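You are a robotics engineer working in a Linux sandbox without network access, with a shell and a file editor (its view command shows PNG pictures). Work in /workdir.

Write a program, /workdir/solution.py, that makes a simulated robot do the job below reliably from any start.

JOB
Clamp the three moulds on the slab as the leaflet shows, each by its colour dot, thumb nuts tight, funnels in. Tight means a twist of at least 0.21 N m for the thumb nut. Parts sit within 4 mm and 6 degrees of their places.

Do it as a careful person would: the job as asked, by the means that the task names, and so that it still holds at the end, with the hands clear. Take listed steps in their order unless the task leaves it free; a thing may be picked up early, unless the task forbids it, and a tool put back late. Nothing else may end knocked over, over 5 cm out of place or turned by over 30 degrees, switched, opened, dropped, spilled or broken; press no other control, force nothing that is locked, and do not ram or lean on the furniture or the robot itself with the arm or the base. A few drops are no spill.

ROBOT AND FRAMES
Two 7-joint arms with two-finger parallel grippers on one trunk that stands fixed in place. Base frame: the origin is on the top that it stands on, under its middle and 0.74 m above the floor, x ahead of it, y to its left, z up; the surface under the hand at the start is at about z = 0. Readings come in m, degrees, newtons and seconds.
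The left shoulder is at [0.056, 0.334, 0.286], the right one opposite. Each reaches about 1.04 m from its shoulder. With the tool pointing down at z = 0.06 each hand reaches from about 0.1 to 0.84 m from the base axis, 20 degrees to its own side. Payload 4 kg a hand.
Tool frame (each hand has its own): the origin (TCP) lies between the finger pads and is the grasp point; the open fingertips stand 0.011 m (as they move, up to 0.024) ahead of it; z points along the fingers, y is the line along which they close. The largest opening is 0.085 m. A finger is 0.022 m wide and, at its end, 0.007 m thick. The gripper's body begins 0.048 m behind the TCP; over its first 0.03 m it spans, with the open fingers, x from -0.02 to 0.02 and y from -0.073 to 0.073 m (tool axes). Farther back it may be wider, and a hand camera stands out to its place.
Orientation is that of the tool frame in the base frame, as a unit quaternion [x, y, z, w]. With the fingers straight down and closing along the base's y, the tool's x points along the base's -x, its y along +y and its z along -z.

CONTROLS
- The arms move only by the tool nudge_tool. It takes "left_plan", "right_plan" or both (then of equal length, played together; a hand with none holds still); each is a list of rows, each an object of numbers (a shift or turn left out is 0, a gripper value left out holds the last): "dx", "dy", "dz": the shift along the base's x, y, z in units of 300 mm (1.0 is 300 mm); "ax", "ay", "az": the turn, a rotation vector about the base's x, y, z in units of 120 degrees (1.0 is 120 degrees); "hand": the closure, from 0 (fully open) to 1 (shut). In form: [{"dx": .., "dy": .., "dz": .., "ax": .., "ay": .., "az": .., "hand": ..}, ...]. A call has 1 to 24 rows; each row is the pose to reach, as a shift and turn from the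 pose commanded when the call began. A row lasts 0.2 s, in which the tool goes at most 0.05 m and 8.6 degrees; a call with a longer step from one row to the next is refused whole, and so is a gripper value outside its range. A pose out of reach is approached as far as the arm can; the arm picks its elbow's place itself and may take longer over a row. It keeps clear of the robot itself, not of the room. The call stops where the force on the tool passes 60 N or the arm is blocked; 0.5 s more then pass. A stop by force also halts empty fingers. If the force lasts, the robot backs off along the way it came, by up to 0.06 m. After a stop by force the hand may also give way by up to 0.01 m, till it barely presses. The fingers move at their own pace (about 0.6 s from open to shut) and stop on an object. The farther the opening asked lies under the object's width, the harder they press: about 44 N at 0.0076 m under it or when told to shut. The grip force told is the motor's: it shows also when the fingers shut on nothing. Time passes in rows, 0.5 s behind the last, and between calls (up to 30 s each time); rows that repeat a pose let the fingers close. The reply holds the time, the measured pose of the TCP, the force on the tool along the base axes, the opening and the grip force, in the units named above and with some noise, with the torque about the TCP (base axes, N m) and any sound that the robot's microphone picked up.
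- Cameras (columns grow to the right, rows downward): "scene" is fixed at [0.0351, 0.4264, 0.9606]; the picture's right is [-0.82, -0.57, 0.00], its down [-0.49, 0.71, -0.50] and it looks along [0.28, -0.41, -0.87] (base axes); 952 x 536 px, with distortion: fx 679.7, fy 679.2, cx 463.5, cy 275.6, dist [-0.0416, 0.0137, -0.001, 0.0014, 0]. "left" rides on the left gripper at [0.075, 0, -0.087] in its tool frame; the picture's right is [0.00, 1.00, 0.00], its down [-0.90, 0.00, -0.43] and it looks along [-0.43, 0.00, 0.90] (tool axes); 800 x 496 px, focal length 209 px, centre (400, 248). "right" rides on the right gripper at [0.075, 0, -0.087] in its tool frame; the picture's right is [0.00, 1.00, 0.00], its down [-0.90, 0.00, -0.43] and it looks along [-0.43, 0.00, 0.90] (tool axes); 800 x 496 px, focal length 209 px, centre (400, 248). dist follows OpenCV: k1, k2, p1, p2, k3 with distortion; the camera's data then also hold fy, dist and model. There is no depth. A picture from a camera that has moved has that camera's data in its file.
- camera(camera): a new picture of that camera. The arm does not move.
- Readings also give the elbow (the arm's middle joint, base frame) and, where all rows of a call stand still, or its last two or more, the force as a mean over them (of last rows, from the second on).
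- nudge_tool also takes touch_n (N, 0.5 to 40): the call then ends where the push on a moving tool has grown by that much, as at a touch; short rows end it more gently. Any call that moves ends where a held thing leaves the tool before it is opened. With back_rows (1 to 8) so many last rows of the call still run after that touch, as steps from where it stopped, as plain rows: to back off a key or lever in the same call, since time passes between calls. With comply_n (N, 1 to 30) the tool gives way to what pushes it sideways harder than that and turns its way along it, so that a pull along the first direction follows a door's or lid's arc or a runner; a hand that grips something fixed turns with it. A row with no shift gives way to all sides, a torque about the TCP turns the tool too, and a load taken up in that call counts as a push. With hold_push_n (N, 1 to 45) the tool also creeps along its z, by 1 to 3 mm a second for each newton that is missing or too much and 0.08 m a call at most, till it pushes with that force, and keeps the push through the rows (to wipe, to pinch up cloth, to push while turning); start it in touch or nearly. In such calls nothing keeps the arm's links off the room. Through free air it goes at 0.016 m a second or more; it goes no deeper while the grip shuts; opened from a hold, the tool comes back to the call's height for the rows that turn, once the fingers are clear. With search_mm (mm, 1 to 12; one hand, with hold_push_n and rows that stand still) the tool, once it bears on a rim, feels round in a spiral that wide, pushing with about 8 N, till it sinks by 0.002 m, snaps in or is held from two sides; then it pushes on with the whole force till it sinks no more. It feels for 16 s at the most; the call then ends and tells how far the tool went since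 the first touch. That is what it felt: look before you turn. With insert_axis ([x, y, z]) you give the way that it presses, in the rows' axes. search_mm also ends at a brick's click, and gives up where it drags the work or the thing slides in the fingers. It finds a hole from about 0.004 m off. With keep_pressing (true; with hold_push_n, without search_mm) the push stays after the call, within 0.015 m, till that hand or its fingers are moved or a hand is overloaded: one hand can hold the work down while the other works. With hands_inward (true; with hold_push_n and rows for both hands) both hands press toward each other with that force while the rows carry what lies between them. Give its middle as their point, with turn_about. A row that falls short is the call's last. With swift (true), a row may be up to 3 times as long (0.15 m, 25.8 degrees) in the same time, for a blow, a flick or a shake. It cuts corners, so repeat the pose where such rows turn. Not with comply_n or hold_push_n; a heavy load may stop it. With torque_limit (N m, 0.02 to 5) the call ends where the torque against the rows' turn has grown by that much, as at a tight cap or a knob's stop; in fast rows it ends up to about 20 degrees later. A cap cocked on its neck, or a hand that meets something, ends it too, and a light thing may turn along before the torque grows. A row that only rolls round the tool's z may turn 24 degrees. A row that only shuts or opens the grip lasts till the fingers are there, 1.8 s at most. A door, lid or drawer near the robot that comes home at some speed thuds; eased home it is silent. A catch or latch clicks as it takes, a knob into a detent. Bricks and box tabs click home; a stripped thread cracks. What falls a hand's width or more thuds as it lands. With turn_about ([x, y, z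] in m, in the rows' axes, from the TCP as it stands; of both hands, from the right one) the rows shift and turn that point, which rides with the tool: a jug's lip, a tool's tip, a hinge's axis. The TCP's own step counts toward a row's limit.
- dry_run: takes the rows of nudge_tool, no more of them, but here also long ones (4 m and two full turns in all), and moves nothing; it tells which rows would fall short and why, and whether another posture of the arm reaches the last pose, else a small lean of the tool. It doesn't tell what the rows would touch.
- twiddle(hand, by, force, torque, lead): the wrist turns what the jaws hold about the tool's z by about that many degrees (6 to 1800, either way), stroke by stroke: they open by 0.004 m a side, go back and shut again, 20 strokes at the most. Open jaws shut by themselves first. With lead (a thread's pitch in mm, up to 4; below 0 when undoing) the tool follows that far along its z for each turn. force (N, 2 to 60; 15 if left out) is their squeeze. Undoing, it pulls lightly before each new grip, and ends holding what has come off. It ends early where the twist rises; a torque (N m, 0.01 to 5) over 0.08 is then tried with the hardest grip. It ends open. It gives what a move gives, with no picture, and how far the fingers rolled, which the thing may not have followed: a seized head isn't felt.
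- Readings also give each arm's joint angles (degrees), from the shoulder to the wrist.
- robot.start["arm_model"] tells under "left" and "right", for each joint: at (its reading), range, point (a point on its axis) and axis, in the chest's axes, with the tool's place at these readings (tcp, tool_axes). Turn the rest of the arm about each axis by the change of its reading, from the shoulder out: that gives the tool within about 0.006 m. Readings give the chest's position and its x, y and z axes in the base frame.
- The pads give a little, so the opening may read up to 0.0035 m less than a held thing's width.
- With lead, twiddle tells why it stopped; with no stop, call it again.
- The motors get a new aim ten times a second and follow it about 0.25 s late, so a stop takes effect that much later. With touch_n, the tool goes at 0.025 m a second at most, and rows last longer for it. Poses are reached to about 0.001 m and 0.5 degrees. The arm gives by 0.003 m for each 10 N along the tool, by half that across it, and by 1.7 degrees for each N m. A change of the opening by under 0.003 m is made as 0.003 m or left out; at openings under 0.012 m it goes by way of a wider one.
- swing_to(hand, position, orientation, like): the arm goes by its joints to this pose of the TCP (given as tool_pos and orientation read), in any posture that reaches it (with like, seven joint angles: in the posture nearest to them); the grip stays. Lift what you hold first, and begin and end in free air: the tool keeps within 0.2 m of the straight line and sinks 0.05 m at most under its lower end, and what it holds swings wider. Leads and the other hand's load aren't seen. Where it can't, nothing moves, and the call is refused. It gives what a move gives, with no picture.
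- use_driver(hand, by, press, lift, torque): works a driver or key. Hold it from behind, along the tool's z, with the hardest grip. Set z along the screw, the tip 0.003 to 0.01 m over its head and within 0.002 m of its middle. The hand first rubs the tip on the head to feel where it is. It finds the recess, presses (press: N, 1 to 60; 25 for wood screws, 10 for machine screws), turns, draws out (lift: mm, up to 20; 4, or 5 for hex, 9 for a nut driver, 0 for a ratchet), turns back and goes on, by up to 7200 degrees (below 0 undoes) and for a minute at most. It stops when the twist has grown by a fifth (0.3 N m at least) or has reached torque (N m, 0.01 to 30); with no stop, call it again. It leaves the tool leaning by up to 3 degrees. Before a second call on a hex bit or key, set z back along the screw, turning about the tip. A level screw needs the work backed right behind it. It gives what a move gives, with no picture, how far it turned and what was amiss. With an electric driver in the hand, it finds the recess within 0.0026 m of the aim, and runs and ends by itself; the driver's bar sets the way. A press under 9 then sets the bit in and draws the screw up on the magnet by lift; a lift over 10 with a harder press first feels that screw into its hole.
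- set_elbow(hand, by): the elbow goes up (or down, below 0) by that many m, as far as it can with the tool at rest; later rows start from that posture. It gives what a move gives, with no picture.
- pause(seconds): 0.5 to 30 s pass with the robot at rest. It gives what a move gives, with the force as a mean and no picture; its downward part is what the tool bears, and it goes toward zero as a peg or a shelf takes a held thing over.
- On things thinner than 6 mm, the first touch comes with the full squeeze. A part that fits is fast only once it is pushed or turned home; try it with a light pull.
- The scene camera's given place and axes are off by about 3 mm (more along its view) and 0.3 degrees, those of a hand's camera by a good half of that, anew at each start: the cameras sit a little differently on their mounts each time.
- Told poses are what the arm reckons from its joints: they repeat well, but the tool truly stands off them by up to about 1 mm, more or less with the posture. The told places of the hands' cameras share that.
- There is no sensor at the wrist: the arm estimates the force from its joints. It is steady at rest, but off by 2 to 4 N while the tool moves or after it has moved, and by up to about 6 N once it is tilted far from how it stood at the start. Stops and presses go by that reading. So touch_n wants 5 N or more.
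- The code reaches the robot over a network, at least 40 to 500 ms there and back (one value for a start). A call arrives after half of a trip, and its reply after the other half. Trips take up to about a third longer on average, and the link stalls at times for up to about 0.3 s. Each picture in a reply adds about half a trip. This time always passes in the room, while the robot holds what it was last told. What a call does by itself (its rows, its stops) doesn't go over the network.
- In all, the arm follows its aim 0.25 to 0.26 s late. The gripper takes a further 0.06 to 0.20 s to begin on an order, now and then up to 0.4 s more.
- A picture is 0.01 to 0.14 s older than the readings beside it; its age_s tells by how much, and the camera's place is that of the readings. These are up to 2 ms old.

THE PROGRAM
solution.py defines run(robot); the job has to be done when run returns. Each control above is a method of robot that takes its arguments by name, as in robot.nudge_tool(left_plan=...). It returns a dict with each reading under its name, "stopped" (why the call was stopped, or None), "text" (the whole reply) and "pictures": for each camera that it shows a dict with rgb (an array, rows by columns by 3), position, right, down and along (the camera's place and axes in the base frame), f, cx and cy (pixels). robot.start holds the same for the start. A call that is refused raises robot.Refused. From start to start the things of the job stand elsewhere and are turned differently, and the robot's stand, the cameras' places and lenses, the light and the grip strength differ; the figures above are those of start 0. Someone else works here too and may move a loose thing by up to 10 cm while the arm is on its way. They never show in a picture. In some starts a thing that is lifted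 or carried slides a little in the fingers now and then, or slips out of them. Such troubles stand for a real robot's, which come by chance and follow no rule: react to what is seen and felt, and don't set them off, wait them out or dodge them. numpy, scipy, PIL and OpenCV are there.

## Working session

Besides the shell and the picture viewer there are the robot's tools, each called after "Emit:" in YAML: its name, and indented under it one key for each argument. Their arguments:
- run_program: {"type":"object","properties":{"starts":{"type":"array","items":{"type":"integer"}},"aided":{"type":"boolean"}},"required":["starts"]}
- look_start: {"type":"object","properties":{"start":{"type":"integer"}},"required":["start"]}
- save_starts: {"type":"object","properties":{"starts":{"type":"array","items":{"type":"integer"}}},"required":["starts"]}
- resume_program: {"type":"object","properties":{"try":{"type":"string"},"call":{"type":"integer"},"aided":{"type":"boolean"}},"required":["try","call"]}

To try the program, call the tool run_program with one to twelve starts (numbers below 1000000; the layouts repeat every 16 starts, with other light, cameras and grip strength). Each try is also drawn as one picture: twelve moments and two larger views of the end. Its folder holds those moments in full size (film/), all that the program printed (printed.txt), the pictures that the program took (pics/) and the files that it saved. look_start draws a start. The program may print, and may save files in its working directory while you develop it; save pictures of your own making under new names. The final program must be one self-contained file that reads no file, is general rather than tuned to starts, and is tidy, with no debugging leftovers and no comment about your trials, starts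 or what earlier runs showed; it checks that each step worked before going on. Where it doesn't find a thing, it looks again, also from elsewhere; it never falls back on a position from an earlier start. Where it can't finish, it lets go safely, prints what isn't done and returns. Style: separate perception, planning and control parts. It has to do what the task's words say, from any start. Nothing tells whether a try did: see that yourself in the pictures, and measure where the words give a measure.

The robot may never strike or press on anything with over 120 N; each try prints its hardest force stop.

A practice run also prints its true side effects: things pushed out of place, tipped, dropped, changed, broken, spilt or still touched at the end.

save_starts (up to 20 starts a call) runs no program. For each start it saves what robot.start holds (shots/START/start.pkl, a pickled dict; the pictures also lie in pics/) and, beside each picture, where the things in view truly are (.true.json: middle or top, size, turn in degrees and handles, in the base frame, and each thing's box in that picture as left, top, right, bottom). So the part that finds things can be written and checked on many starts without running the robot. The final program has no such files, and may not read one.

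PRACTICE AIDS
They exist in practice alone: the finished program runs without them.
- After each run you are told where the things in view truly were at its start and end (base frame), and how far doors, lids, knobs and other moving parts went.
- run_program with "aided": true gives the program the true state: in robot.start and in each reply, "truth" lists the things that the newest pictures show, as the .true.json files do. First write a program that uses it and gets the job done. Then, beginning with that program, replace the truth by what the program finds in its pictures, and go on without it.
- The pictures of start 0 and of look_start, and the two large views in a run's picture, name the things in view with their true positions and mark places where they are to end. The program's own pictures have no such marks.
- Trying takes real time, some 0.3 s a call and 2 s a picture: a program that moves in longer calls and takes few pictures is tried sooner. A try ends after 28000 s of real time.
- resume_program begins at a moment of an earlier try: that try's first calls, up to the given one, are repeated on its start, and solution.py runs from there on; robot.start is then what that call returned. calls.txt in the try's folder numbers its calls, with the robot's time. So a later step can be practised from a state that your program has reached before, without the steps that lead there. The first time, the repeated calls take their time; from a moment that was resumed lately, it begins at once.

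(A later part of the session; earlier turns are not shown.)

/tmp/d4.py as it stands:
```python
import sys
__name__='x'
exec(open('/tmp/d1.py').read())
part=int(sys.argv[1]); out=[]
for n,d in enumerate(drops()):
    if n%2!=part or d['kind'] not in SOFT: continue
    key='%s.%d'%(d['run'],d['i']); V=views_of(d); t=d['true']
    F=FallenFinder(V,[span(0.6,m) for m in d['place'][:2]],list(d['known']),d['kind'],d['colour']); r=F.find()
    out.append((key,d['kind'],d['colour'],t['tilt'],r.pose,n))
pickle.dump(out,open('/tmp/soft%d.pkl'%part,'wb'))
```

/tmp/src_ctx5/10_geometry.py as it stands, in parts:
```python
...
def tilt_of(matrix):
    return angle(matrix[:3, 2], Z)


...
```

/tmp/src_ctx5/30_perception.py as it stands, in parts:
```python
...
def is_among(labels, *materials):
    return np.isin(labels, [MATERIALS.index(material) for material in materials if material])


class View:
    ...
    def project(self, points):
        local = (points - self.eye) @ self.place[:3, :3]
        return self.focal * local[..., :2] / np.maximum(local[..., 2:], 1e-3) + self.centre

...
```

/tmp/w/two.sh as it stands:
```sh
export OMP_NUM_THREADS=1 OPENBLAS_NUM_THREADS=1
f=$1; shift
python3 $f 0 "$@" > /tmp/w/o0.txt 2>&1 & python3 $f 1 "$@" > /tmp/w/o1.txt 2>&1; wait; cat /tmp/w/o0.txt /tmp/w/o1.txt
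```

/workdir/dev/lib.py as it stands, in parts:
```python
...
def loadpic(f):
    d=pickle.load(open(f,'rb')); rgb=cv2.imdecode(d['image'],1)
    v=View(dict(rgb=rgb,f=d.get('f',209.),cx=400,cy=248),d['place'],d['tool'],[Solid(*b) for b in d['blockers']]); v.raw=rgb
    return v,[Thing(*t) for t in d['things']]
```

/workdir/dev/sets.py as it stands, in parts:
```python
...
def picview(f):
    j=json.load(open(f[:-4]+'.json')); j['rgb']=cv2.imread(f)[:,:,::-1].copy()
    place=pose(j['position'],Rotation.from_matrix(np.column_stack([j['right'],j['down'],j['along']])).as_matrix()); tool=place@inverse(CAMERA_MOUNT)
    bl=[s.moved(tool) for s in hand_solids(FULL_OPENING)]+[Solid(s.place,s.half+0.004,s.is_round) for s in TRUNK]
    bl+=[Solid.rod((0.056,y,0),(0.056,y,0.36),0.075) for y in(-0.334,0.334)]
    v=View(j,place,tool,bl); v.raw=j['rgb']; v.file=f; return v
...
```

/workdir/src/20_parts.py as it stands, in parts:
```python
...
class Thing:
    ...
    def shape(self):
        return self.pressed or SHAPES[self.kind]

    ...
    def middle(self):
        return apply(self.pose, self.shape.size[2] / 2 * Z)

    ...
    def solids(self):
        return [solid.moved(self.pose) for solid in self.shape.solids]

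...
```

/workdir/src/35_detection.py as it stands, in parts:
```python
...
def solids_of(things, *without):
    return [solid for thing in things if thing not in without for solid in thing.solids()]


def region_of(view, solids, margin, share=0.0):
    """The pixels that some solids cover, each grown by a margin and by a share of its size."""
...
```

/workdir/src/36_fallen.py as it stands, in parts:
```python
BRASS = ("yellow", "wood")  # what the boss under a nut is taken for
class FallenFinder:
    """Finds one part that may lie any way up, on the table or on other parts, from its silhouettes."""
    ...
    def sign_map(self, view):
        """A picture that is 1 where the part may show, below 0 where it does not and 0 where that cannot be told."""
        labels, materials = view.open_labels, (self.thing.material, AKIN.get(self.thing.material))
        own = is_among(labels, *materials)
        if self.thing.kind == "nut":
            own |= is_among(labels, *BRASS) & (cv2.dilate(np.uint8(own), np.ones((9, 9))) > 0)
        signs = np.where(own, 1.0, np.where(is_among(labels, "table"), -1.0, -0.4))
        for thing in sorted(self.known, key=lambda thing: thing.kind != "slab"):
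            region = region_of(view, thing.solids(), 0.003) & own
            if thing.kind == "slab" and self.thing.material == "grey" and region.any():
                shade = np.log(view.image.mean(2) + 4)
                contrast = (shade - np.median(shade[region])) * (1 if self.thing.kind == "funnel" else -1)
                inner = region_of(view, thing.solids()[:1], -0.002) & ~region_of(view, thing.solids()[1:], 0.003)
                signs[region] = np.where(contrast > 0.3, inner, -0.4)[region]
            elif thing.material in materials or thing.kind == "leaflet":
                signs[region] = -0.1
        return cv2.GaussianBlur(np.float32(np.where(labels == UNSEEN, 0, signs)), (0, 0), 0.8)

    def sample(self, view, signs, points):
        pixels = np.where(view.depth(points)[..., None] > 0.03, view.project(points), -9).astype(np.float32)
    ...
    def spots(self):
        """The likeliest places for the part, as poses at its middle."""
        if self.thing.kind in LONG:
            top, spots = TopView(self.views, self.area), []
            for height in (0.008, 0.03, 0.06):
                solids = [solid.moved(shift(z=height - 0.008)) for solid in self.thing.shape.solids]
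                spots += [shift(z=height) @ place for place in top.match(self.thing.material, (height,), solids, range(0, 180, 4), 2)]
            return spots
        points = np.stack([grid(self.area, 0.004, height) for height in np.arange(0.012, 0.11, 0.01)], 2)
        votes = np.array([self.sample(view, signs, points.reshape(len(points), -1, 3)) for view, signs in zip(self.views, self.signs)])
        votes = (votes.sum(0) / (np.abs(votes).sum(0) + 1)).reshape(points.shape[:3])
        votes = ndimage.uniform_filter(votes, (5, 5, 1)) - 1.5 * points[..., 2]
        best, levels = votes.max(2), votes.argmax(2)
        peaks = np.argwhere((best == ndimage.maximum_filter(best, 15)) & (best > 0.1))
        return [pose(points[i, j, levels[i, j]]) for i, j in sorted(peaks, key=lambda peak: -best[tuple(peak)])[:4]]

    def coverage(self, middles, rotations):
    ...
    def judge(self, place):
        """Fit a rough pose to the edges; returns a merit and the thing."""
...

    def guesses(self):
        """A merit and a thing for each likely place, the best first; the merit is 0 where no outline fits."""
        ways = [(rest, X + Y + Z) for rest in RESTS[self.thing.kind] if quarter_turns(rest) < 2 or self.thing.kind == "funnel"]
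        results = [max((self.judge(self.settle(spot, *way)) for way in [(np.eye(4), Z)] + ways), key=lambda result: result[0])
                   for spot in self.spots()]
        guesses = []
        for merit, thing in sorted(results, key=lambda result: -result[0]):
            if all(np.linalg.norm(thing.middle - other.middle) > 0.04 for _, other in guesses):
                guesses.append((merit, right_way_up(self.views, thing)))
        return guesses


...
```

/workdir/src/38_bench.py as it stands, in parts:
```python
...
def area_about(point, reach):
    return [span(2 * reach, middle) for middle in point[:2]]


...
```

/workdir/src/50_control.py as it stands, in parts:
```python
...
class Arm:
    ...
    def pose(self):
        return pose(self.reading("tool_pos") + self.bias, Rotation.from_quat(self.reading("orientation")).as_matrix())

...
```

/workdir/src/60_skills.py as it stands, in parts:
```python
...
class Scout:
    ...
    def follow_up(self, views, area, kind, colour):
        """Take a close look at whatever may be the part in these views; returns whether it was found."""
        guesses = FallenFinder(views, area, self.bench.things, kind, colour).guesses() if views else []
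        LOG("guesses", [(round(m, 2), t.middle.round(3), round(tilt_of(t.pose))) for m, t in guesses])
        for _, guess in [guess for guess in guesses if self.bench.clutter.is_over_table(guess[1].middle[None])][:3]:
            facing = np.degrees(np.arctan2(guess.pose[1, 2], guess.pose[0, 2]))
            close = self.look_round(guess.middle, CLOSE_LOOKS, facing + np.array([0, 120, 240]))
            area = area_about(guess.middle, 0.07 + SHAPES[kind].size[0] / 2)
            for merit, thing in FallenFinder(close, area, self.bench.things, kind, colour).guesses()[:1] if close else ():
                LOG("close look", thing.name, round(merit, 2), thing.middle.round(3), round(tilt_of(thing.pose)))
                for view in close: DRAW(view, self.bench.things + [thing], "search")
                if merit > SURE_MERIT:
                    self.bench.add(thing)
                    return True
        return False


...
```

View /tmp/a.png

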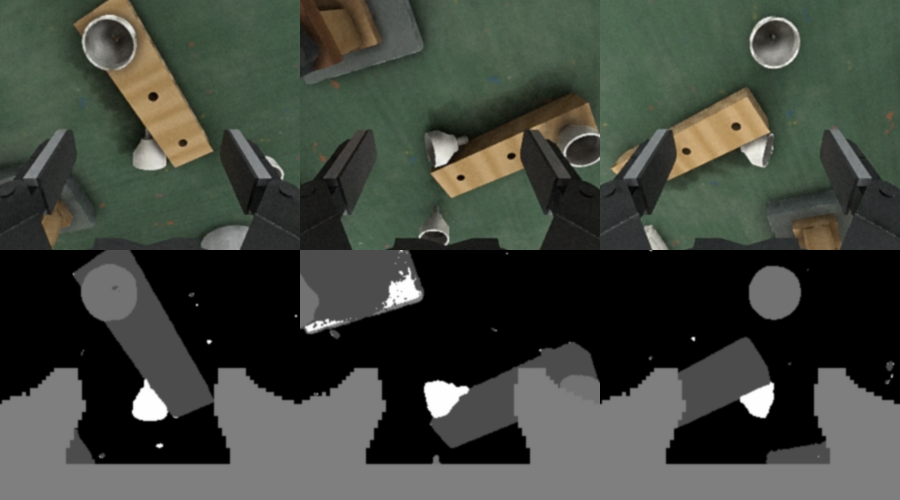

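```bash
cd /workdir; cp -r src /tmp/src_ctx6; python3 - <<'E'
import re
def sub(f,a,b,n=1):
    s=open(f).read(); assert s.count(a)==n,(f,a,s.count(a)); open(f,'w').write(s.replace(a,b))
f='src/36_fallen.py'
sub(f,'''                inner = region_of(view, thing.solids()[:1], -0.002) & ~region_of(view, thing.solids()[1:], 0.003)
                signs[region] = np.where(contrast > 0.3, inner, -0.4)[region]
''','''                inner = region_of(view, thing.solids()[:1], -0.002) & ~region_of(view, thing.solids()[1:], 0.003)
                region &= ~region_of(view, solids_of([other for other in self.known if other.fitted]), -0.001)
                signs[region] = np.where(contrast > 0.3, inner, -0.4)[region]
''')
sub(f,'''    def guesses(self):
        """A merit and a thing for each likely place, the best first; the merit is 0 where no outline fits."""''','''    def guesses(self, *hints):
        """A merit and a thing for each likely place or hinted pose, the best first; the merit is 0 where no outline fits."""''')
sub(f,'''                   for spot in self.spots()]
''','''                   for spot in self.spots()] + [self.judge(hint) for hint in hints]
''')
f='src/60_skills.py'
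sub(f,'''kind, colour).guesses()[:1] if close else ():''','''kind, colour).guesses(guess.pose)[:1] if close else ():''')
E
cat > /tmp/w/c2.py <<'E'
exec(open('/workdir/dev/lib.py').read()); exec(open('/workdir/dev/sets.py').read())
run='/workdir/runs/018_start219'
_,things=loadpic(run+'/o055.pkl')
calls=[l.split() for l in open(run+'/calls.txt')]; cams=[int(c[0]) for c in calls if c[-1]=='camera']
pics=sorted(f for f in glob.glob(run+'/pics/*.png') if '/000_' not in f)
for lo,hi,area in((418,425,area_about([0.369,0.08],0.32)),(432,449,WORK_AREA),(450,465,WORK_AREA),(466,484,WORK_AREA)):
    views=[picview(pics[i]) for i,c in enumerate(cams) if lo<=c<=hi]
    F=FallenFinder(views,area,things,'nut','')
    print(len(views),[s[:3,3].round(3) for s in F.spots()])
    print([(round(m,2),t.middle.round(3),round(tilt_of(t.pose))) for m,t in F.guesses()])
    if lo==418:
        out=[]
        for v,s in zip(views,F.signs):
            u=v.project(np.array([0.364,0.093,0.09])).astype(int); sl=np.s_[max(u[1]-60,0):max(u[1]-60,0)+120,u[0]-60:u[0]+60]
            out.append(cv2.resize(np.vstack([np.uint8(v.image[sl][...,::-1]),np.dstack([np.uint8((s[sl]+1)*127)]*3)]),None,fx=3,fy=3))
        cv2.imwrite('/tmp/a.png',np.hstack(out))
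vs=[loadpic('/workdir/runs/018_start217/o%03d.pkl'%i) for i in (57,58,59)]
hint=[t for t in loadpic('/workdir/runs/018_start217/o055.pkl')[1] if t.kind=='funnel' and abs(t.middle[0]-0.295)<0.01][0]
F=FallenFinder([v for v,_ in vs],area_about([0.295,-0.281],0.088),vs[0][1][:-1],'funnel','')
print([(round(m,2),t.middle.round(3),round(tilt_of(t.pose))) for m,t in F.guesses(hint.pose)])
E
python3 /tmp/w/c2.py
```

```text
3 [array([0.401, 0.108, 0.032]), array([0.237, 0.392, 0.062]), array([0.237, 0.396, 0.062]), array([0.241, 0.392, 0.062])]
[(0.0, array([0.411, 0.105, 0.025]), 2), (0.0, array([0.257, 0.422, 0.037]), 6)]
8 [array([0.138, 0.51 , 0.012]), array([0.138, 0.514, 0.012]), array([0.142, 0.51 , 0.012]), array([0.142, 0.514, 0.012])]
[(0.0, array([0.153, 0.486, 0.007]), 1)]
8 [array([0.35 , 0.586, 0.012]), array([0.35 , 0.59 , 0.012]), array([0.354, 0.566, 0.012]), array([0.354, 0.57 , 0.012])]
[(0.0, array([0.381, 0.58 , 0.008]), 0)]
8 [array([0.138, 0.51 , 0.012]), array([0.142, 0.506, 0.012]), array([0.142, 0.51 , 0.012]), array([0.146, 0.506, 0.012])]
[(0.0, array([0.15 , 0.482, 0.009]), 1)]
[(np.float64(1.6), array([ 0.295, -0.281,  0.012]), 65), (0.0, array([ 0.316, -0.229,  0.089]), 11), (0.0, array([ 0.365, -0.322,  0.083]), 8), (0.0, array([ 0.271, -0.36 ,  0.077]), 6)]
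```

View /tmp/a.png

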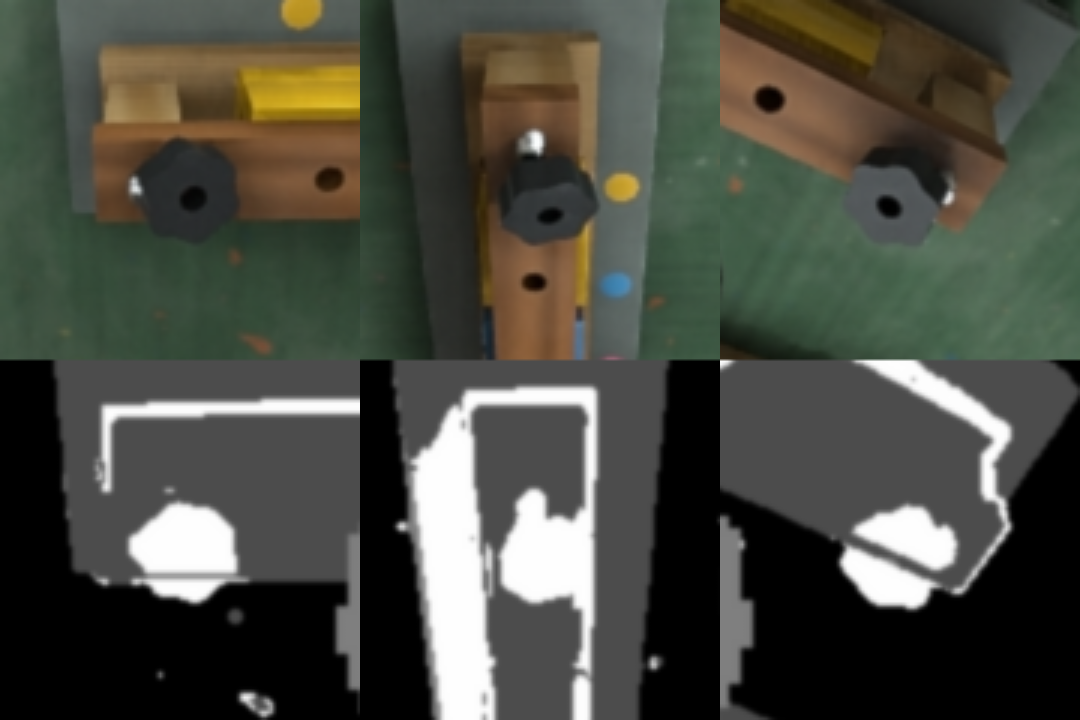

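```bash
cd /workdir; cat /tmp/two.sh /tmp/d3.py; time bash /tmp/two.sh /tmp/d3.py > /tmp/w/d3_before.txt 2>&1; tail -5 /tmp/w/d3_before.txt
```

```text
s=$1; shift; (OMP_NUM_THREADS=1 OPENBLAS_NUM_THREADS=1 python3 $s 0 "$@" > /tmp/o0.txt 2>&1 &  OMP_NUM_THREADS=1 OPENBLAS_NUM_THREADS=1 python3 $s 1 "$@" > /tmp/o1.txt 2>&1; wait); cat /tmp/o0.txt /tmp/o1.txt
import sys
__name__='x'
exec(open('/tmp/d1.py').read())
part=int(sys.argv[1]); only=sys.argv[2:]
for n,d in enumerate(drops()):
    key='%s.%d'%(d['run'],d['i'])
    if n%2!=part or (only and key not in only and d['kind'] not in only): continue
    V=views_of(d); t0=time.time()
    # earlier dropped parts are not in the known list: add them as rough obstacles
    known=list(d['known'])
    T=d['truth']; T=T['things'] if isinstance(T,dict) else T
    for t in T:
        k=t['name'].split()[-1]; c=t['name'].split()[0] if k in SOFT else ''
        if k in SHAPES and t is not d['true'] and not any(o.kind==k and np.linalg.norm(o.middle[:2]-t['centre'][:2])<0.015 for o in known):
            known.append(Thing(k,pose(t['centre'])@turn(Z,t['yaw'])@turn(Y,t['tilt'] if k in ROUND else 0)@shift(z=-SHAPES[k].size[2]/2),c))
    F=FallenFinder(V,[span(0.6,m) for m in d['place'][:2]],known,d['kind'],d['colour']); G=F.guesses(); F.results=G; r=G[0][1] if G and G[0][0] else None; t=d['true']
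    if r is None: print(key,d['kind'],'NONE t%d'%t['tilt'],[round(m,2) for m,_ in F.results]); continue
    mid=apply(r.pose,t['size'][2]/2*Z); e=np.linalg.norm(mid-t['centre'])*1e3; te=tilt_of(r.pose)-t['tilt']
    if d['kind']=='bar' and t['tilt']>100: te=180-t['tilt']-tilt_of(r.pose)
    print(key,d['kind'],'t%d'%t['tilt'],'err %.0f %.0f'%(e,te),'BAD' if e>5 or abs(te)>10 else '','%.0fs'%(time.time()-t0),sorted([round(float(m),2) for m,_ in F.results if m],reverse=True)[:3])
190.7 bar t62 err 1 -1  4s [1.73]
191.1 block t169 err 2 -0  6s [1.89]
191.3 cover t180 err 2 -1  1s [1.95]
191.5 funnel NONE t107 [0.0, 0.0]
191.7 frame t7 err 1 0  10s [1.72]
real	2m51.580s
user	5m32.436s
sys	0m4.182s
```

```bash
cd /workdir; python3 - <<'E'
def sub(f,a,b,n=1):
    s=open(f).read(); assert s.count(a)==n,(f,a,s.count(a)); open(f,'w').write(s.replace(a,b))
f='src/36_fallen.py'
sub(f,'''        if self.thing.kind == "nut":
            own |= is_among(labels, *BRASS) & (cv2.dilate(np.uint8(own), np.ones((9, 9))) > 0)
''','')
sub(f,'''                signs[region] = -0.1
''','''                signs[region] = -0.1
        if self.thing.kind == "nut":
            signs[is_among(labels, *BRASS) & (cv2.morphologyEx(np.uint8(signs == 1), cv2.MORPH_CLOSE, np.ones((25, 25))) > 0)] = 1
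''')
sub(f,'''        votes = ndimage.uniform_filter(votes, (5, 5, 1)) - 1.5 * points[..., 2]
        best, levels = votes.max(2), votes.argmax(2)
        peaks = np.argwhere((best == ndimage.maximum_filter(best, 15)) & (best > 0.1))
        return [pose(points[i, j, levels[i, j]]) for i, j in sorted(peaks, key=lambda peak: -best[tuple(peak)])[:4]]
''','''        core, around = (ndimage.uniform_filter(votes, (cells, cells, 1)) for cells in (5, int(self.thing.shape.size[0] / 0.004) * 2 - 1))
        votes, spots = core - np.maximum(around, 0) - points[..., 2], []
        while len(spots) < 5 and votes.max() > 0.1:
            spots.append(points.reshape(-1, 3)[votes.argmax()])
            votes[np.linalg.norm((points - spots[-1]) * [1, 1, 0.6], axis=3) < 0.03] = 0
        return list(map(pose, spots))
''')
E
python3 /tmp/w/c2.py;  bash /tmp/two.sh /tmp/d3.py > /tmp/w/d3_after.txt 2>&1; grep -E "BAD|NONE" /tmp/w/d3_before.txt; echo; grep -E "BAD|NONE|Error" /tmp/w/d3_after.txt
```

```text
3 [array([0.361, 0.096, 0.092]), array([0.397, 0.18 , 0.042]), array([0.405, 0.112, 0.022]), array([0.281, 0.396, 0.052]), array([0.229, 0.396, 0.052])]
[(np.float64(1.82), array([0.363, 0.094, 0.095]), 16), (0.0, array([0.4  , 0.184, 0.054]), 177), (0.0, array([0.407, 0.107, 0.026]), 2), (0.0, array([0.285, 0.429, 0.031]), 3)]
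8 [array([0.402, 0.178, 0.052]), array([0.398, 0.218, 0.042]), array([0.362, 0.094, 0.092]), array([0.406, 0.146, 0.042]), array([0.402, 0.086, 0.082])]
[(0.0, array([0.405, 0.189, 0.028]), 3), (0.0, array([0.362, 0.094, 0.096]), 7), (0.0, array([0.405, 0.099, 0.041]), 177)]
8 [array([0.362, 0.09 , 0.082]), array([-0.15 , -0.306,  0.042]), array([-0.114, -0.234,  0.042]), array([-0.098, -0.286,  0.072]), array([0.406, 0.114, 0.032])]
[(np.float64(0.94), array([0.363, 0.093, 0.095]), 13), (0.0, array([-0.184, -0.287,  0.044]), 175), (0.0, array([-0.108, -0.259,  0.015]), 12), (0.0, array([-0.143, -0.275,  0.068]), 1), (0.0, array([0.389, 0.116, 0.012]), 180)]
8 [array([0.402, 0.178, 0.052]), array([0.402, 0.222, 0.052]), array([0.362, 0.098, 0.092]), array([0.406, 0.146, 0.042]), array([0.398, 0.082, 0.072])]
[(0.0, array([0.406, 0.187, 0.028]), 1), (0.0, array([0.362, 0.092, 0.092]), 1), (0.0, array([0.407, 0.106, 0.024]), 1)]
[(np.float64(1.6), array([ 0.295, -0.281,  0.012]), 65), (0.0, array([ 0.316, -0.229,  0.089]), 11), (0.0, array([ 0.365, -0.322,  0.083]), 8), (0.0, array([ 0.271, -0.36 ,  0.077]), 6)]
180.6 funnel t65 err 43 -2 BAD 7s [1.39, 1.39]
183.6 funnel t180 err 5 -17 BAD 6s [1.16]
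182.5 nut t0 err 347 10 BAD 2s [1.01]
183.3 nut t180 err 402 -133 BAD 2s [1.18]
190.5 funnel t87 err 5 -19 BAD 6s [1.54]
191.5 funnel NONE t107 [0.0, 0.0]

180.6 funnel t65 err 43 -2 BAD 9s [1.39, 1.39]
183.6 funnel t180 err 5 -17 BAD 8s [1.16]
183.3 nut t180 err 401 -135 BAD 3s [1.06, 0.82]
188.4 nut NONE t90 [0.0, 0.0, 0.0]
190.5 funnel t87 err 5 -19 BAD 7s [1.54]
191.5 funnel NONE t107 [0.0, 0.0, 0.0]
```

```bash
cd /workdir; sed -e 's/^    if r is None.*/    print(key,t["centre"],t["tilt"],[(round(float(m),2),x.middle.round(3),round(tilt_of(x.pose))) for m,x in G]); P=np.array(t["centre"]); OUT.append(np.hstack([cv2.resize(np.vstack([cv2.getRectSubPix(np.uint8(v.image[...,::-1]),(70,70),tuple(map(float,v.project(P)))),np.dstack([cv2.getRectSubPix(np.uint8((s+1)*127),(70,70),tuple(map(float,v.project(P))))]*3)]),None,fx=3,fy=3) for v,s in (list(zip(V,F.signs))*2)[:3]])); continue/' -e 's/^part=int/OUT=[];part=int/' -e 's/n%2!=part or //' /tmp/d3.py > /tmp/w/d4.py; echo "cv2.imwrite('/tmp/a.png',np.hstack(OUT))" >> /tmp/w/d4.py; python3 /tmp/w/d4.py 0 188.4 183.3
```

```text
183.3 [0.189, -0.501, 0.009] 180 [(1.06, array([ 0.229, -0.102,  0.009]), 45), (0.82, array([ 0.635, -0.456,  0.031]), 41), (0.0, array([ 0.342, -0.624,  0.006]), 2), (0.0, array([ 0.245, -0.626,  0.009]), 2)]
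188.4 [0.613, -0.473, 0.014] 90 [(0.0, array([ 0.349, -0.064,  0.008]), 0), (0.0, array([ 0.664, -0.616,  0.008]), 11), (0.0, array([ 0.644, -0.538,  0.071]), 3)]
```

View /tmp/a.png

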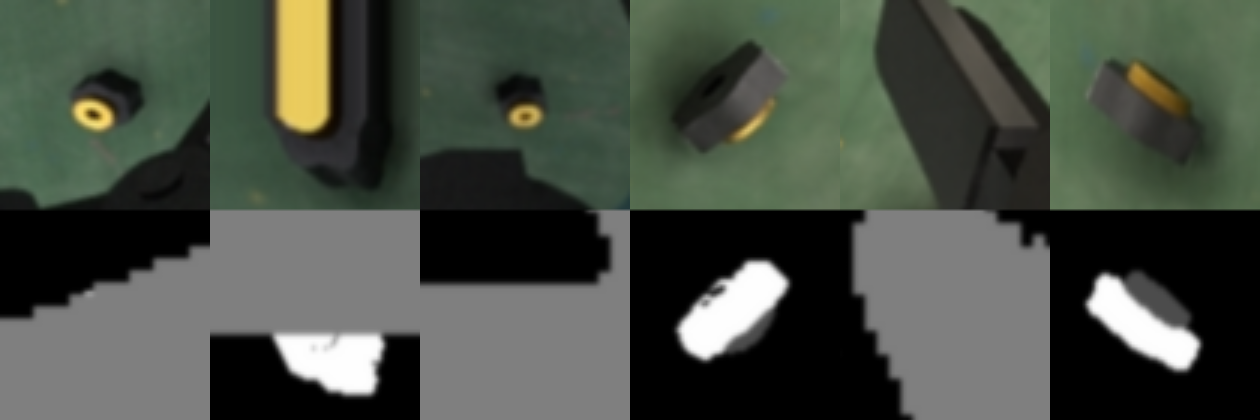

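```bash
cd /workdir; python3 - <<'E'
def sub(f,a,b,n=1):
    s=open(f).read(); assert s.count(a)==n,(f,a,s.count(a)); open(f,'w').write(s.replace(a,b))
f='src/36_fallen.py'
sub(f,'''            signs[is_among(labels, *BRASS) & (cv2.morphologyEx(np.uint8(signs == 1), cv2.MORPH_CLOSE, np.ones((25, 25))) > 0)] = 1
''','''            alike = region_of(view, solids_of([thing for thing in self.known if thing.material != "grey"]), 0.003)
            signs[is_among(labels, *BRASS) & ~alike & (cv2.dilate(np.uint8(signs == 1), np.ones((11, 11))) > 0)] = 1
''')
E
python3 /tmp/w/c2.py | cut -c1-200;  bash /tmp/two.sh /tmp/d3.py nut; cat src/45_transfers.py
```

```text
3 [array([0.365, 0.092, 0.092]), array([0.405, 0.108, 0.032]), array([0.281, 0.396, 0.052]), array([0.229, 0.396, 0.052]), array([0.357, 0.396, 0.052])]
[(np.float64(1.82), array([0.363, 0.094, 0.095]), 17), (0.0, array([0.407, 0.106, 0.025]), 1), (0.0, array([0.285, 0.429, 0.031]), 3), (0.0, array([0.348, 0.432, 0.029]), 2)]
8 [array([0.362, 0.094, 0.092]), array([0.406, 0.166, 0.032]), array([0.402, 0.09 , 0.092]), array([0.406, 0.134, 0.032]), array([0.406, 0.198, 0.022])]
[(np.float64(0.91), array([0.414, 0.179, 0.01 ]), 52), (0.0, array([0.362, 0.093, 0.094]), 5), (0.0, array([0.407, 0.104, 0.051]), 179), (0.0, array([0.409, 0.132, 0.008]), 0)]
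8 [array([0.362, 0.094, 0.082]), array([-0.15 , -0.306,  0.042]), array([-0.114, -0.294,  0.062]), array([-0.114, -0.234,  0.042]), array([0.406, 0.114, 0.032])]
[(np.float64(0.97), array([0.363, 0.093, 0.095]), 15), (0.0, array([-0.187, -0.312,  0.025]), 14), (0.0, array([-0.142, -0.304,  0.046]), 8), (0.0, array([-0.108, -0.274,  0.006]), 6), (0.0, array([0.
8 [array([0.362, 0.094, 0.092]), array([0.406, 0.166, 0.032]), array([0.402, 0.09 , 0.092]), array([0.406, 0.134, 0.032]), array([0.406, 0.198, 0.022])]
[(np.float64(0.98), array([0.409, 0.197, 0.011]), 13), (np.float64(0.94), array([0.409, 0.146, 0.012]), 6), (0.0, array([0.363, 0.093, 0.094]), 7), (0.0, array([0.406, 0.116, 0.046]), 171)]
[(np.float64(1.6), array([ 0.295, -0.281,  0.012]), 65), (0.0, array([ 0.316, -0.229,  0.089]), 11), (0.0, array([ 0.365, -0.322,  0.083]), 8), (0.0, array([ 0.271, -0.36 ,  0.077]), 6)]
177.4 nut t0 err 2 4  3s [1.19]
180.4 nut t0 err 2 3  3s [1.98, 1.19]
181.4 nut t0 err 2 9  2s [1.71]
182.4 nut t180 err 5 -56 BAD 3s [1.54]
183.4 nut t0 err 1 2  3s [1.91]
188.3 nut t0 err 1 5  2s [1.92]
190.4 nut t0 err 1 1  3s [2.01]
191.4 nut t90 err 2 1  3s [1.55]
177.5 nut t0 err 2 3  3s [1.36]
180.5 nut t0 err 1 1  3s [1.94]
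181.5 nut t0 err 1 7  2s [1.59]
182.5 nut t0 err 1 0  3s [1.34]
183.3 nut t180 err 401 -135 BAD 3s [1.06]
188.4 nut t90 err 2 0  3s [1.3]
190.3 nut t0 err 1 1  3s [1.98]
@dataclass(eq=False)
class Grasp:
    tool: np.ndarray  # the tool's pose in the part's frame
    width: float
    cost: float


@dataclass
class Seat:
    """Where a part goes: poses on an anchor (or on the table), how deep it slides in and how high a rim surrounds it."""

    anchor: Thing | None
    places: list
    depth: float = 0.0
    rim: float = 0.0

    def pose(self, place):
        return self.anchor.pose @ place if self.anchor else place

    def distance(self, thing):
        return distance(thing.pose, self.pose(self.places[0]))

    def bears(self, thing):
        return self.anchor is not None and self.distance(thing) < 0.015


@dataclass(eq=False)
class Stance:
    """An arm's posture a straight way back from a pose of the tool, and the opening that fits there."""

    joints: np.ndarray
    tool: np.ndarray
    way: np.ndarray
    opening: float
    cost: float


@dataclass
class Transfer:
    side: str
    grasp: Grasp
    pick: Stance
    put: Stance
    seat: Seat
    place: np.ndarray
    cost: float


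STEEPEST_HAND, STEEPEST_CLOSING = 65, 35
TIPPING_TILT = 58  # from which a bar that is set on its long edge falls flat
# For each kind: the height of the middle of what is gripped, and how far the fingertips stay above its foot.
GRIPS = {"frame": (RAIL / 2, 0.0025), "bar": (BAR / 2, 0.0025), "block": (BLOCK / 2, 0.0045),
         "cover": (COVER / 2, 0.0045), "nut": (0.011, 0.004), "funnel": (CUP, 0.003)}


def spin_of(kind, place):
    """The turn about its own axis that gives a round part a level y."""
    return turn(Z, np.degrees(np.arctan2(place[2, 1], place[2, 0])) * (kind in ROUND and tilt_of(place) > 1))


def closings_of(kind, start):
    """The lines along which the fingers can close on a part: a turn whose y is that line, the width and a cost."""
    length, width, height = SHAPES[kind].size
    if kind in ROUND:
        return [(place, 0.030 if kind == "nut" else width, 0) for place in turns_of(spin_of(kind, start), 12)]
    lines = [(np.eye(4), width, 0), (turn(X, 90), height, 2)] + [(turn(Z, 90), length, 1)] * (kind in SOFT)
    return [(place, across, cost) for line, across, cost in lines for place in turns_of(line, 2)]


def grasps_of(kind, start, end, rim=0.0):
    """The grasps that reach a part from above, with the fingertips over its foot, in both of two poses."""
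    (height, floor), ups = GRIPS[kind], np.array([start[2, :3], end[2, :3]])
    feet = (SHAPES[kind].corners @ ups.T).min(0) + [floor, max(floor, rim + 0.0025)]
    offsets = [(0 * Z, 0)] + [(0.012 * ups[0], 2)] * (kind in SOFT) + [(-0.006 * Z, 1.5), (-0.011 * Z, 3)] * (kind == "funnel")
    offsets += [(x * X, abs(x) / 0.03) for x in (-0.06, -0.03, 0.03, 0.06)] * (kind in LONG)
    grasps = []
    for (line, width, cost), pitch in itertools.product(closings_of(kind, start), range(0, 360, 15)):
        tool = line @ DOWN @ turn(Y, pitch)
        slopes, leans = np.abs(ups @ tool[:3, 1]), np.array([angle(tool[:3, 2], -up) for up in ups])
        if leans.max() > STEEPEST_HAND or slopes.max() > np.sin(np.radians(STEEPEST_CLOSING)):
            continue
        levels = feet + np.abs(ups @ tool[:3, 0]) * FINGER_WIDTH / 2 + slopes * (width / 2 + 0.008)
        for offset, extra in offsets:
            tip = height * Z + offset + 0.009 * tool[:3, 2]
            for up, level in zip(ups, levels):
                tip = tip + max(level - tip @ up, 0) * up
            if -0.006 < (tip - height * Z) @ tool[:3, 2] < 0.012 and (ups @ tip > levels - 0.001).all():
                place = pose(tip) @ tool @ shift(z=-finger_reach(width))
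                grasps.append(Grasp(place, width, cost + extra + 4 * slopes.sum() + ((leans / 25) ** 1.5).sum()))
    return grasps


def rests_of(kind, start, turns):
    """The poses, so many quarter turns from upright, in which a part can be left on the table."""
    rests = [rest for rest in RESTS[kind][kind == "funnel":] if quarter_turns(rest) == turns]
    if kind == "bar" and quarter_turns(start) == 1:
        rests = [turn(X, side * TIPPING_TILT) @ turn(X, flip) for side in (-1, 1) for flip in (0, 180)]
    elif turns == 1:
        rests = [spun for rest in rests for spun in turns_of(rest @ spin_of(kind, start).T, 12 if kind in ROUND else 2)]
    return [resting(kind, rest) for rest in rests]


class Planner:
    """Chooses the arm, the grasp and the postures for moving one part; the idle arm is taken to be parked."""

    CARRY_HEIGHT = STUD_TOP + 0.025

    def __init__(self, bench, chains, parks, postures, thing):
        self.bench, self.thing, self.postures, self.known = bench, thing, postures, {}
        self.others = [other for other in bench.things if other is not thing]
        self.spaces = {side: Space(chains[side], self.others, bench.clutter, chains[other], parks[other])
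                       for side, other in itertools.permutations(chains)}

    def ways(self, place, tool, taking):
        """The ways back from a grasp: straight up, less far up, and along the hand if the part lies free."""
        foot = apply(place, self.thing.shape.corners)[:, 2].min()
        upward, backward = [max(self.CARRY_HEIGHT - foot, 0.06) * Z, 0.045 * Z], [-0.08 * tool[:3, 2]]
        if not taking or (foot > 0.005 and tilt_of(place) < 10):
            return upward
        return backward + upward if abs(tool[2, 1]) > 0.15 else upward + backward

    def stances(self, side, place, grasp, taking):
        """The stances for taking the part from a place or for leaving it there, the best first."""
        tool = place @ grasp.tool
        key = (side, taking, grasp.width, *np.round(tool[:3].ravel(), 4))
            self.known[key], space = [], self.spaces[side]
            load = load_balls(self.thing.kind, inverse(grasp.tool)) if taking else None
            for tighter, gap in enumerate((0.018, 0.011, 0.006) if taking else (0.008, 0.005)):
                balls = hand_balls(grasp.width + gap)
                for rank, way in enumerate(self.ways(place, tool, taking) if len(space.stances(tool, balls)[0]) else ()):
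                    joints, costs = space.stances(tool, balls, way, load)
                    self.known[key] += [Stance(joints[i], tool, way, grasp.width + gap, costs[i] + rank + 0.7 * tighter)
                                        for i in np.argsort(costs)[:3]]
                    if len(joints):
                        break
                if self.known[key]:
                    break

    def holds(self, start, seat):
        """Pairs of side and grasp for going from a pose to a seat; a nut is put on its stud with the hand square to it."""
        grasps = grasps_of(self.thing.kind, start, seat.pose(seat.places[0]), seat.rim)
        if self.thing.kind == "nut" and seat.anchor:
            grasps = [grasp for grasp in grasps if angle(grasp.tool[:3, 2], -Z) < 1]
        holds = [(side, replace(grasp, cost=grasp.cost + 3 * self.troubles(side, grasp))) for grasp in grasps for side in self.spaces]
        return sorted(holds, key=lambda hold: hold[1].cost)

    def troubles(self, side, grasp):
        """How often a hold like this one has gone wrong."""
        return sum(side == other and np.linalg.norm(difference(grasp.tool, tool)[1]) < 35 for other, tool in self.thing.shunned)

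    def transfers(self, start, seat, holds, slack=0.0):
        """Transfers from a pose to a seat with some of these holds, the cheapest first."""
        found = []
        for side, grasp in holds:
            if grasp.cost + 0.5 > min([transfer.cost for transfer in found], default=np.inf) + slack:
                continue
            for pick, place in itertools.product(self.stances(side, start, grasp, True), seat.places):
                for put in self.stances(side, seat.pose(place), grasp, False):
                    travel = np.abs(pick.joints - self.postures[side]).max() / 5 + np.abs(put.joints - pick.joints).max() / 3
                    found.append(Transfer(side, grasp, pick, put, seat, place, grasp.cost + pick.cost + put.cost + travel))
        return sorted(found, key=lambda transfer: transfer.cost)

    def routable(self, transfers):
        """The first transfer for which there are routes to the part and on to its seat."""
        for transfer in transfers[:20]:
            space, pick, put = self.spaces[transfer.side], transfer.pick, transfer.put
            loaded = np.vstack([hand_balls(transfer.grasp.width), load_balls(self.thing.kind, inverse(transfer.grasp.tool))])
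            if (space.route(pick.joints, put.joints, loaded)
                    and space.route(self.postures[transfer.side], pick.joints, hand_balls(pick.opening))):
                return transfer
        return None

    def direct(self, seat):
        holds = self.holds(self.thing.pose, seat)
        return (self.routable(self.transfers(self.thing.pose, seat, holds)[::2])
                or self.routable(self.transfers(self.thing.pose, seat, holds, 4)[::7]))

    def relay(self, seat):
        """A transfer to a free spot on the table, turning the part towards upright if it can, from where it can go on."""
        kind, start, turns = self.thing.kind, self.thing.pose, quarter_turns(self.thing.pose)
        for count in (turns - 1, max(turns, kind == "funnel")):
            options = [(takes, rest) for rest in rests_of(kind, start, count) if (takes := self.takes(Seat(None, [rest])))]
            for takes, rest in sorted(options, key=lambda option: option[0][0][1].cost)[:2]:
                found = []
                for spot in self.free_spots(rest):
                    first = self.transfers(start, Seat(None, [spot]), takes)
                    second = first and (first if kind == "bar" and turns else self.onward(spot, seat))
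                    found += [replace(first[0], cost=first[0].cost + second[0].cost)] if second else []
                    if len(found) == 8:
                        break
                if transfer := self.routable(sorted(found, key=lambda transfer: transfer.cost)):
                    return transfer
        return None

    def set_down(self, side, grasp):
        """A stance from which the part, held with a grasp, can be left on bare table; None if there is none."""
        kind, space = self.thing.kind, self.spaces[side]
        loaded = np.vstack([hand_balls(grasp.width), load_balls(kind, inverse(grasp.tool))])
        spins = turns_of(spin_of(kind, inverse(grasp.tool)).T, 4)
        rests = [resting(kind, rest @ spin) for rest in RESTS[kind] for spin in (spins if quarter_turns(rest) == 1 else spins[:1])]
        for spot in self.free_spots(min(rests, key=lambda rest: (rest @ grasp.tool)[2, 2])):
            for stance in self.stances(side, spot, grasp, False)[:1]:
                if space.route(self.postures[side], stance.joints, loaded):
                    return stance
        return None

    def takes(self, seat):
        """The best few holds with which the part can be taken where it lies."""
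        start = self.thing.pose
        return list(itertools.islice((hold for hold in self.holds(start, seat) if self.stances(hold[0], start, hold[1], True)), 6))

    def onward(self, spot, seat):
        """The next transfers from a spot on the table: to the seat, or else a quarter turn nearer to upright."""
        middle = pose(apply(spot, self.thing.shape.size[2] / 2 * Z) * [1, 1, 0])
        seats = [seat] + [Seat(None, [place @ rest for place in turns_of(middle, 8)])
                          for rest in rests_of(self.thing.kind, spot, quarter_turns(spot) - 1)]
        return next(filter(None, (self.transfers(spot, option, self.holds(spot, option)[:16]) for option in seats)), [])

    def free_spots(self, rest):
        """Poses for the part on bare table, those at a handy reach and near both ends of its way first."""
        solids, slab = solids_of(self.others) + TRUNK, self.bench.one("slab")
        solids += [space.chain.column for space in self.spaces.values()]
        spots = grid(((0.15, 0.66), (-0.55, 0.56)), 0.04).reshape(-1, 3)
        room = np.min([solid.gap(spots + 0.01 * Z) for solid in solids] + [self.bench.clutter.gap(spots)], 0)
        reach = np.min([np.abs(np.linalg.norm((spots - space.chain.shoulder)[:, :2], axis=1) - 0.4) for space in self.spaces.values()], 0)
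        costs = (np.linalg.norm(spots - self.thing.middle, axis=1) + np.linalg.norm(spots - slab.middle, axis=1)
                 + 2 * reach - 5 * np.minimum(room, 0.1))
        chosen = []
        for spot in spots[np.argsort(costs)]:
            if len(chosen) < 12 and all(np.linalg.norm(spot - other) > 0.07 for other in chosen):
                for place in turns_of(pose(spot), 16 if self.thing.kind in LONG else 8):
                    points = apply(place @ rest, self.thing.shape.edges[::2, :3])
                    clearance = min([solid.gap(points).min() for solid in solids] + [self.bench.clutter.gap(points).min()])
                    if clearance > 0.025 and self.bench.clutter.is_over_table(1.3 * points - 0.3 * spot):
                        if not chosen or (chosen[-1] != spot).any():
                            chosen.append(spot)
                        yield place @ rest
```

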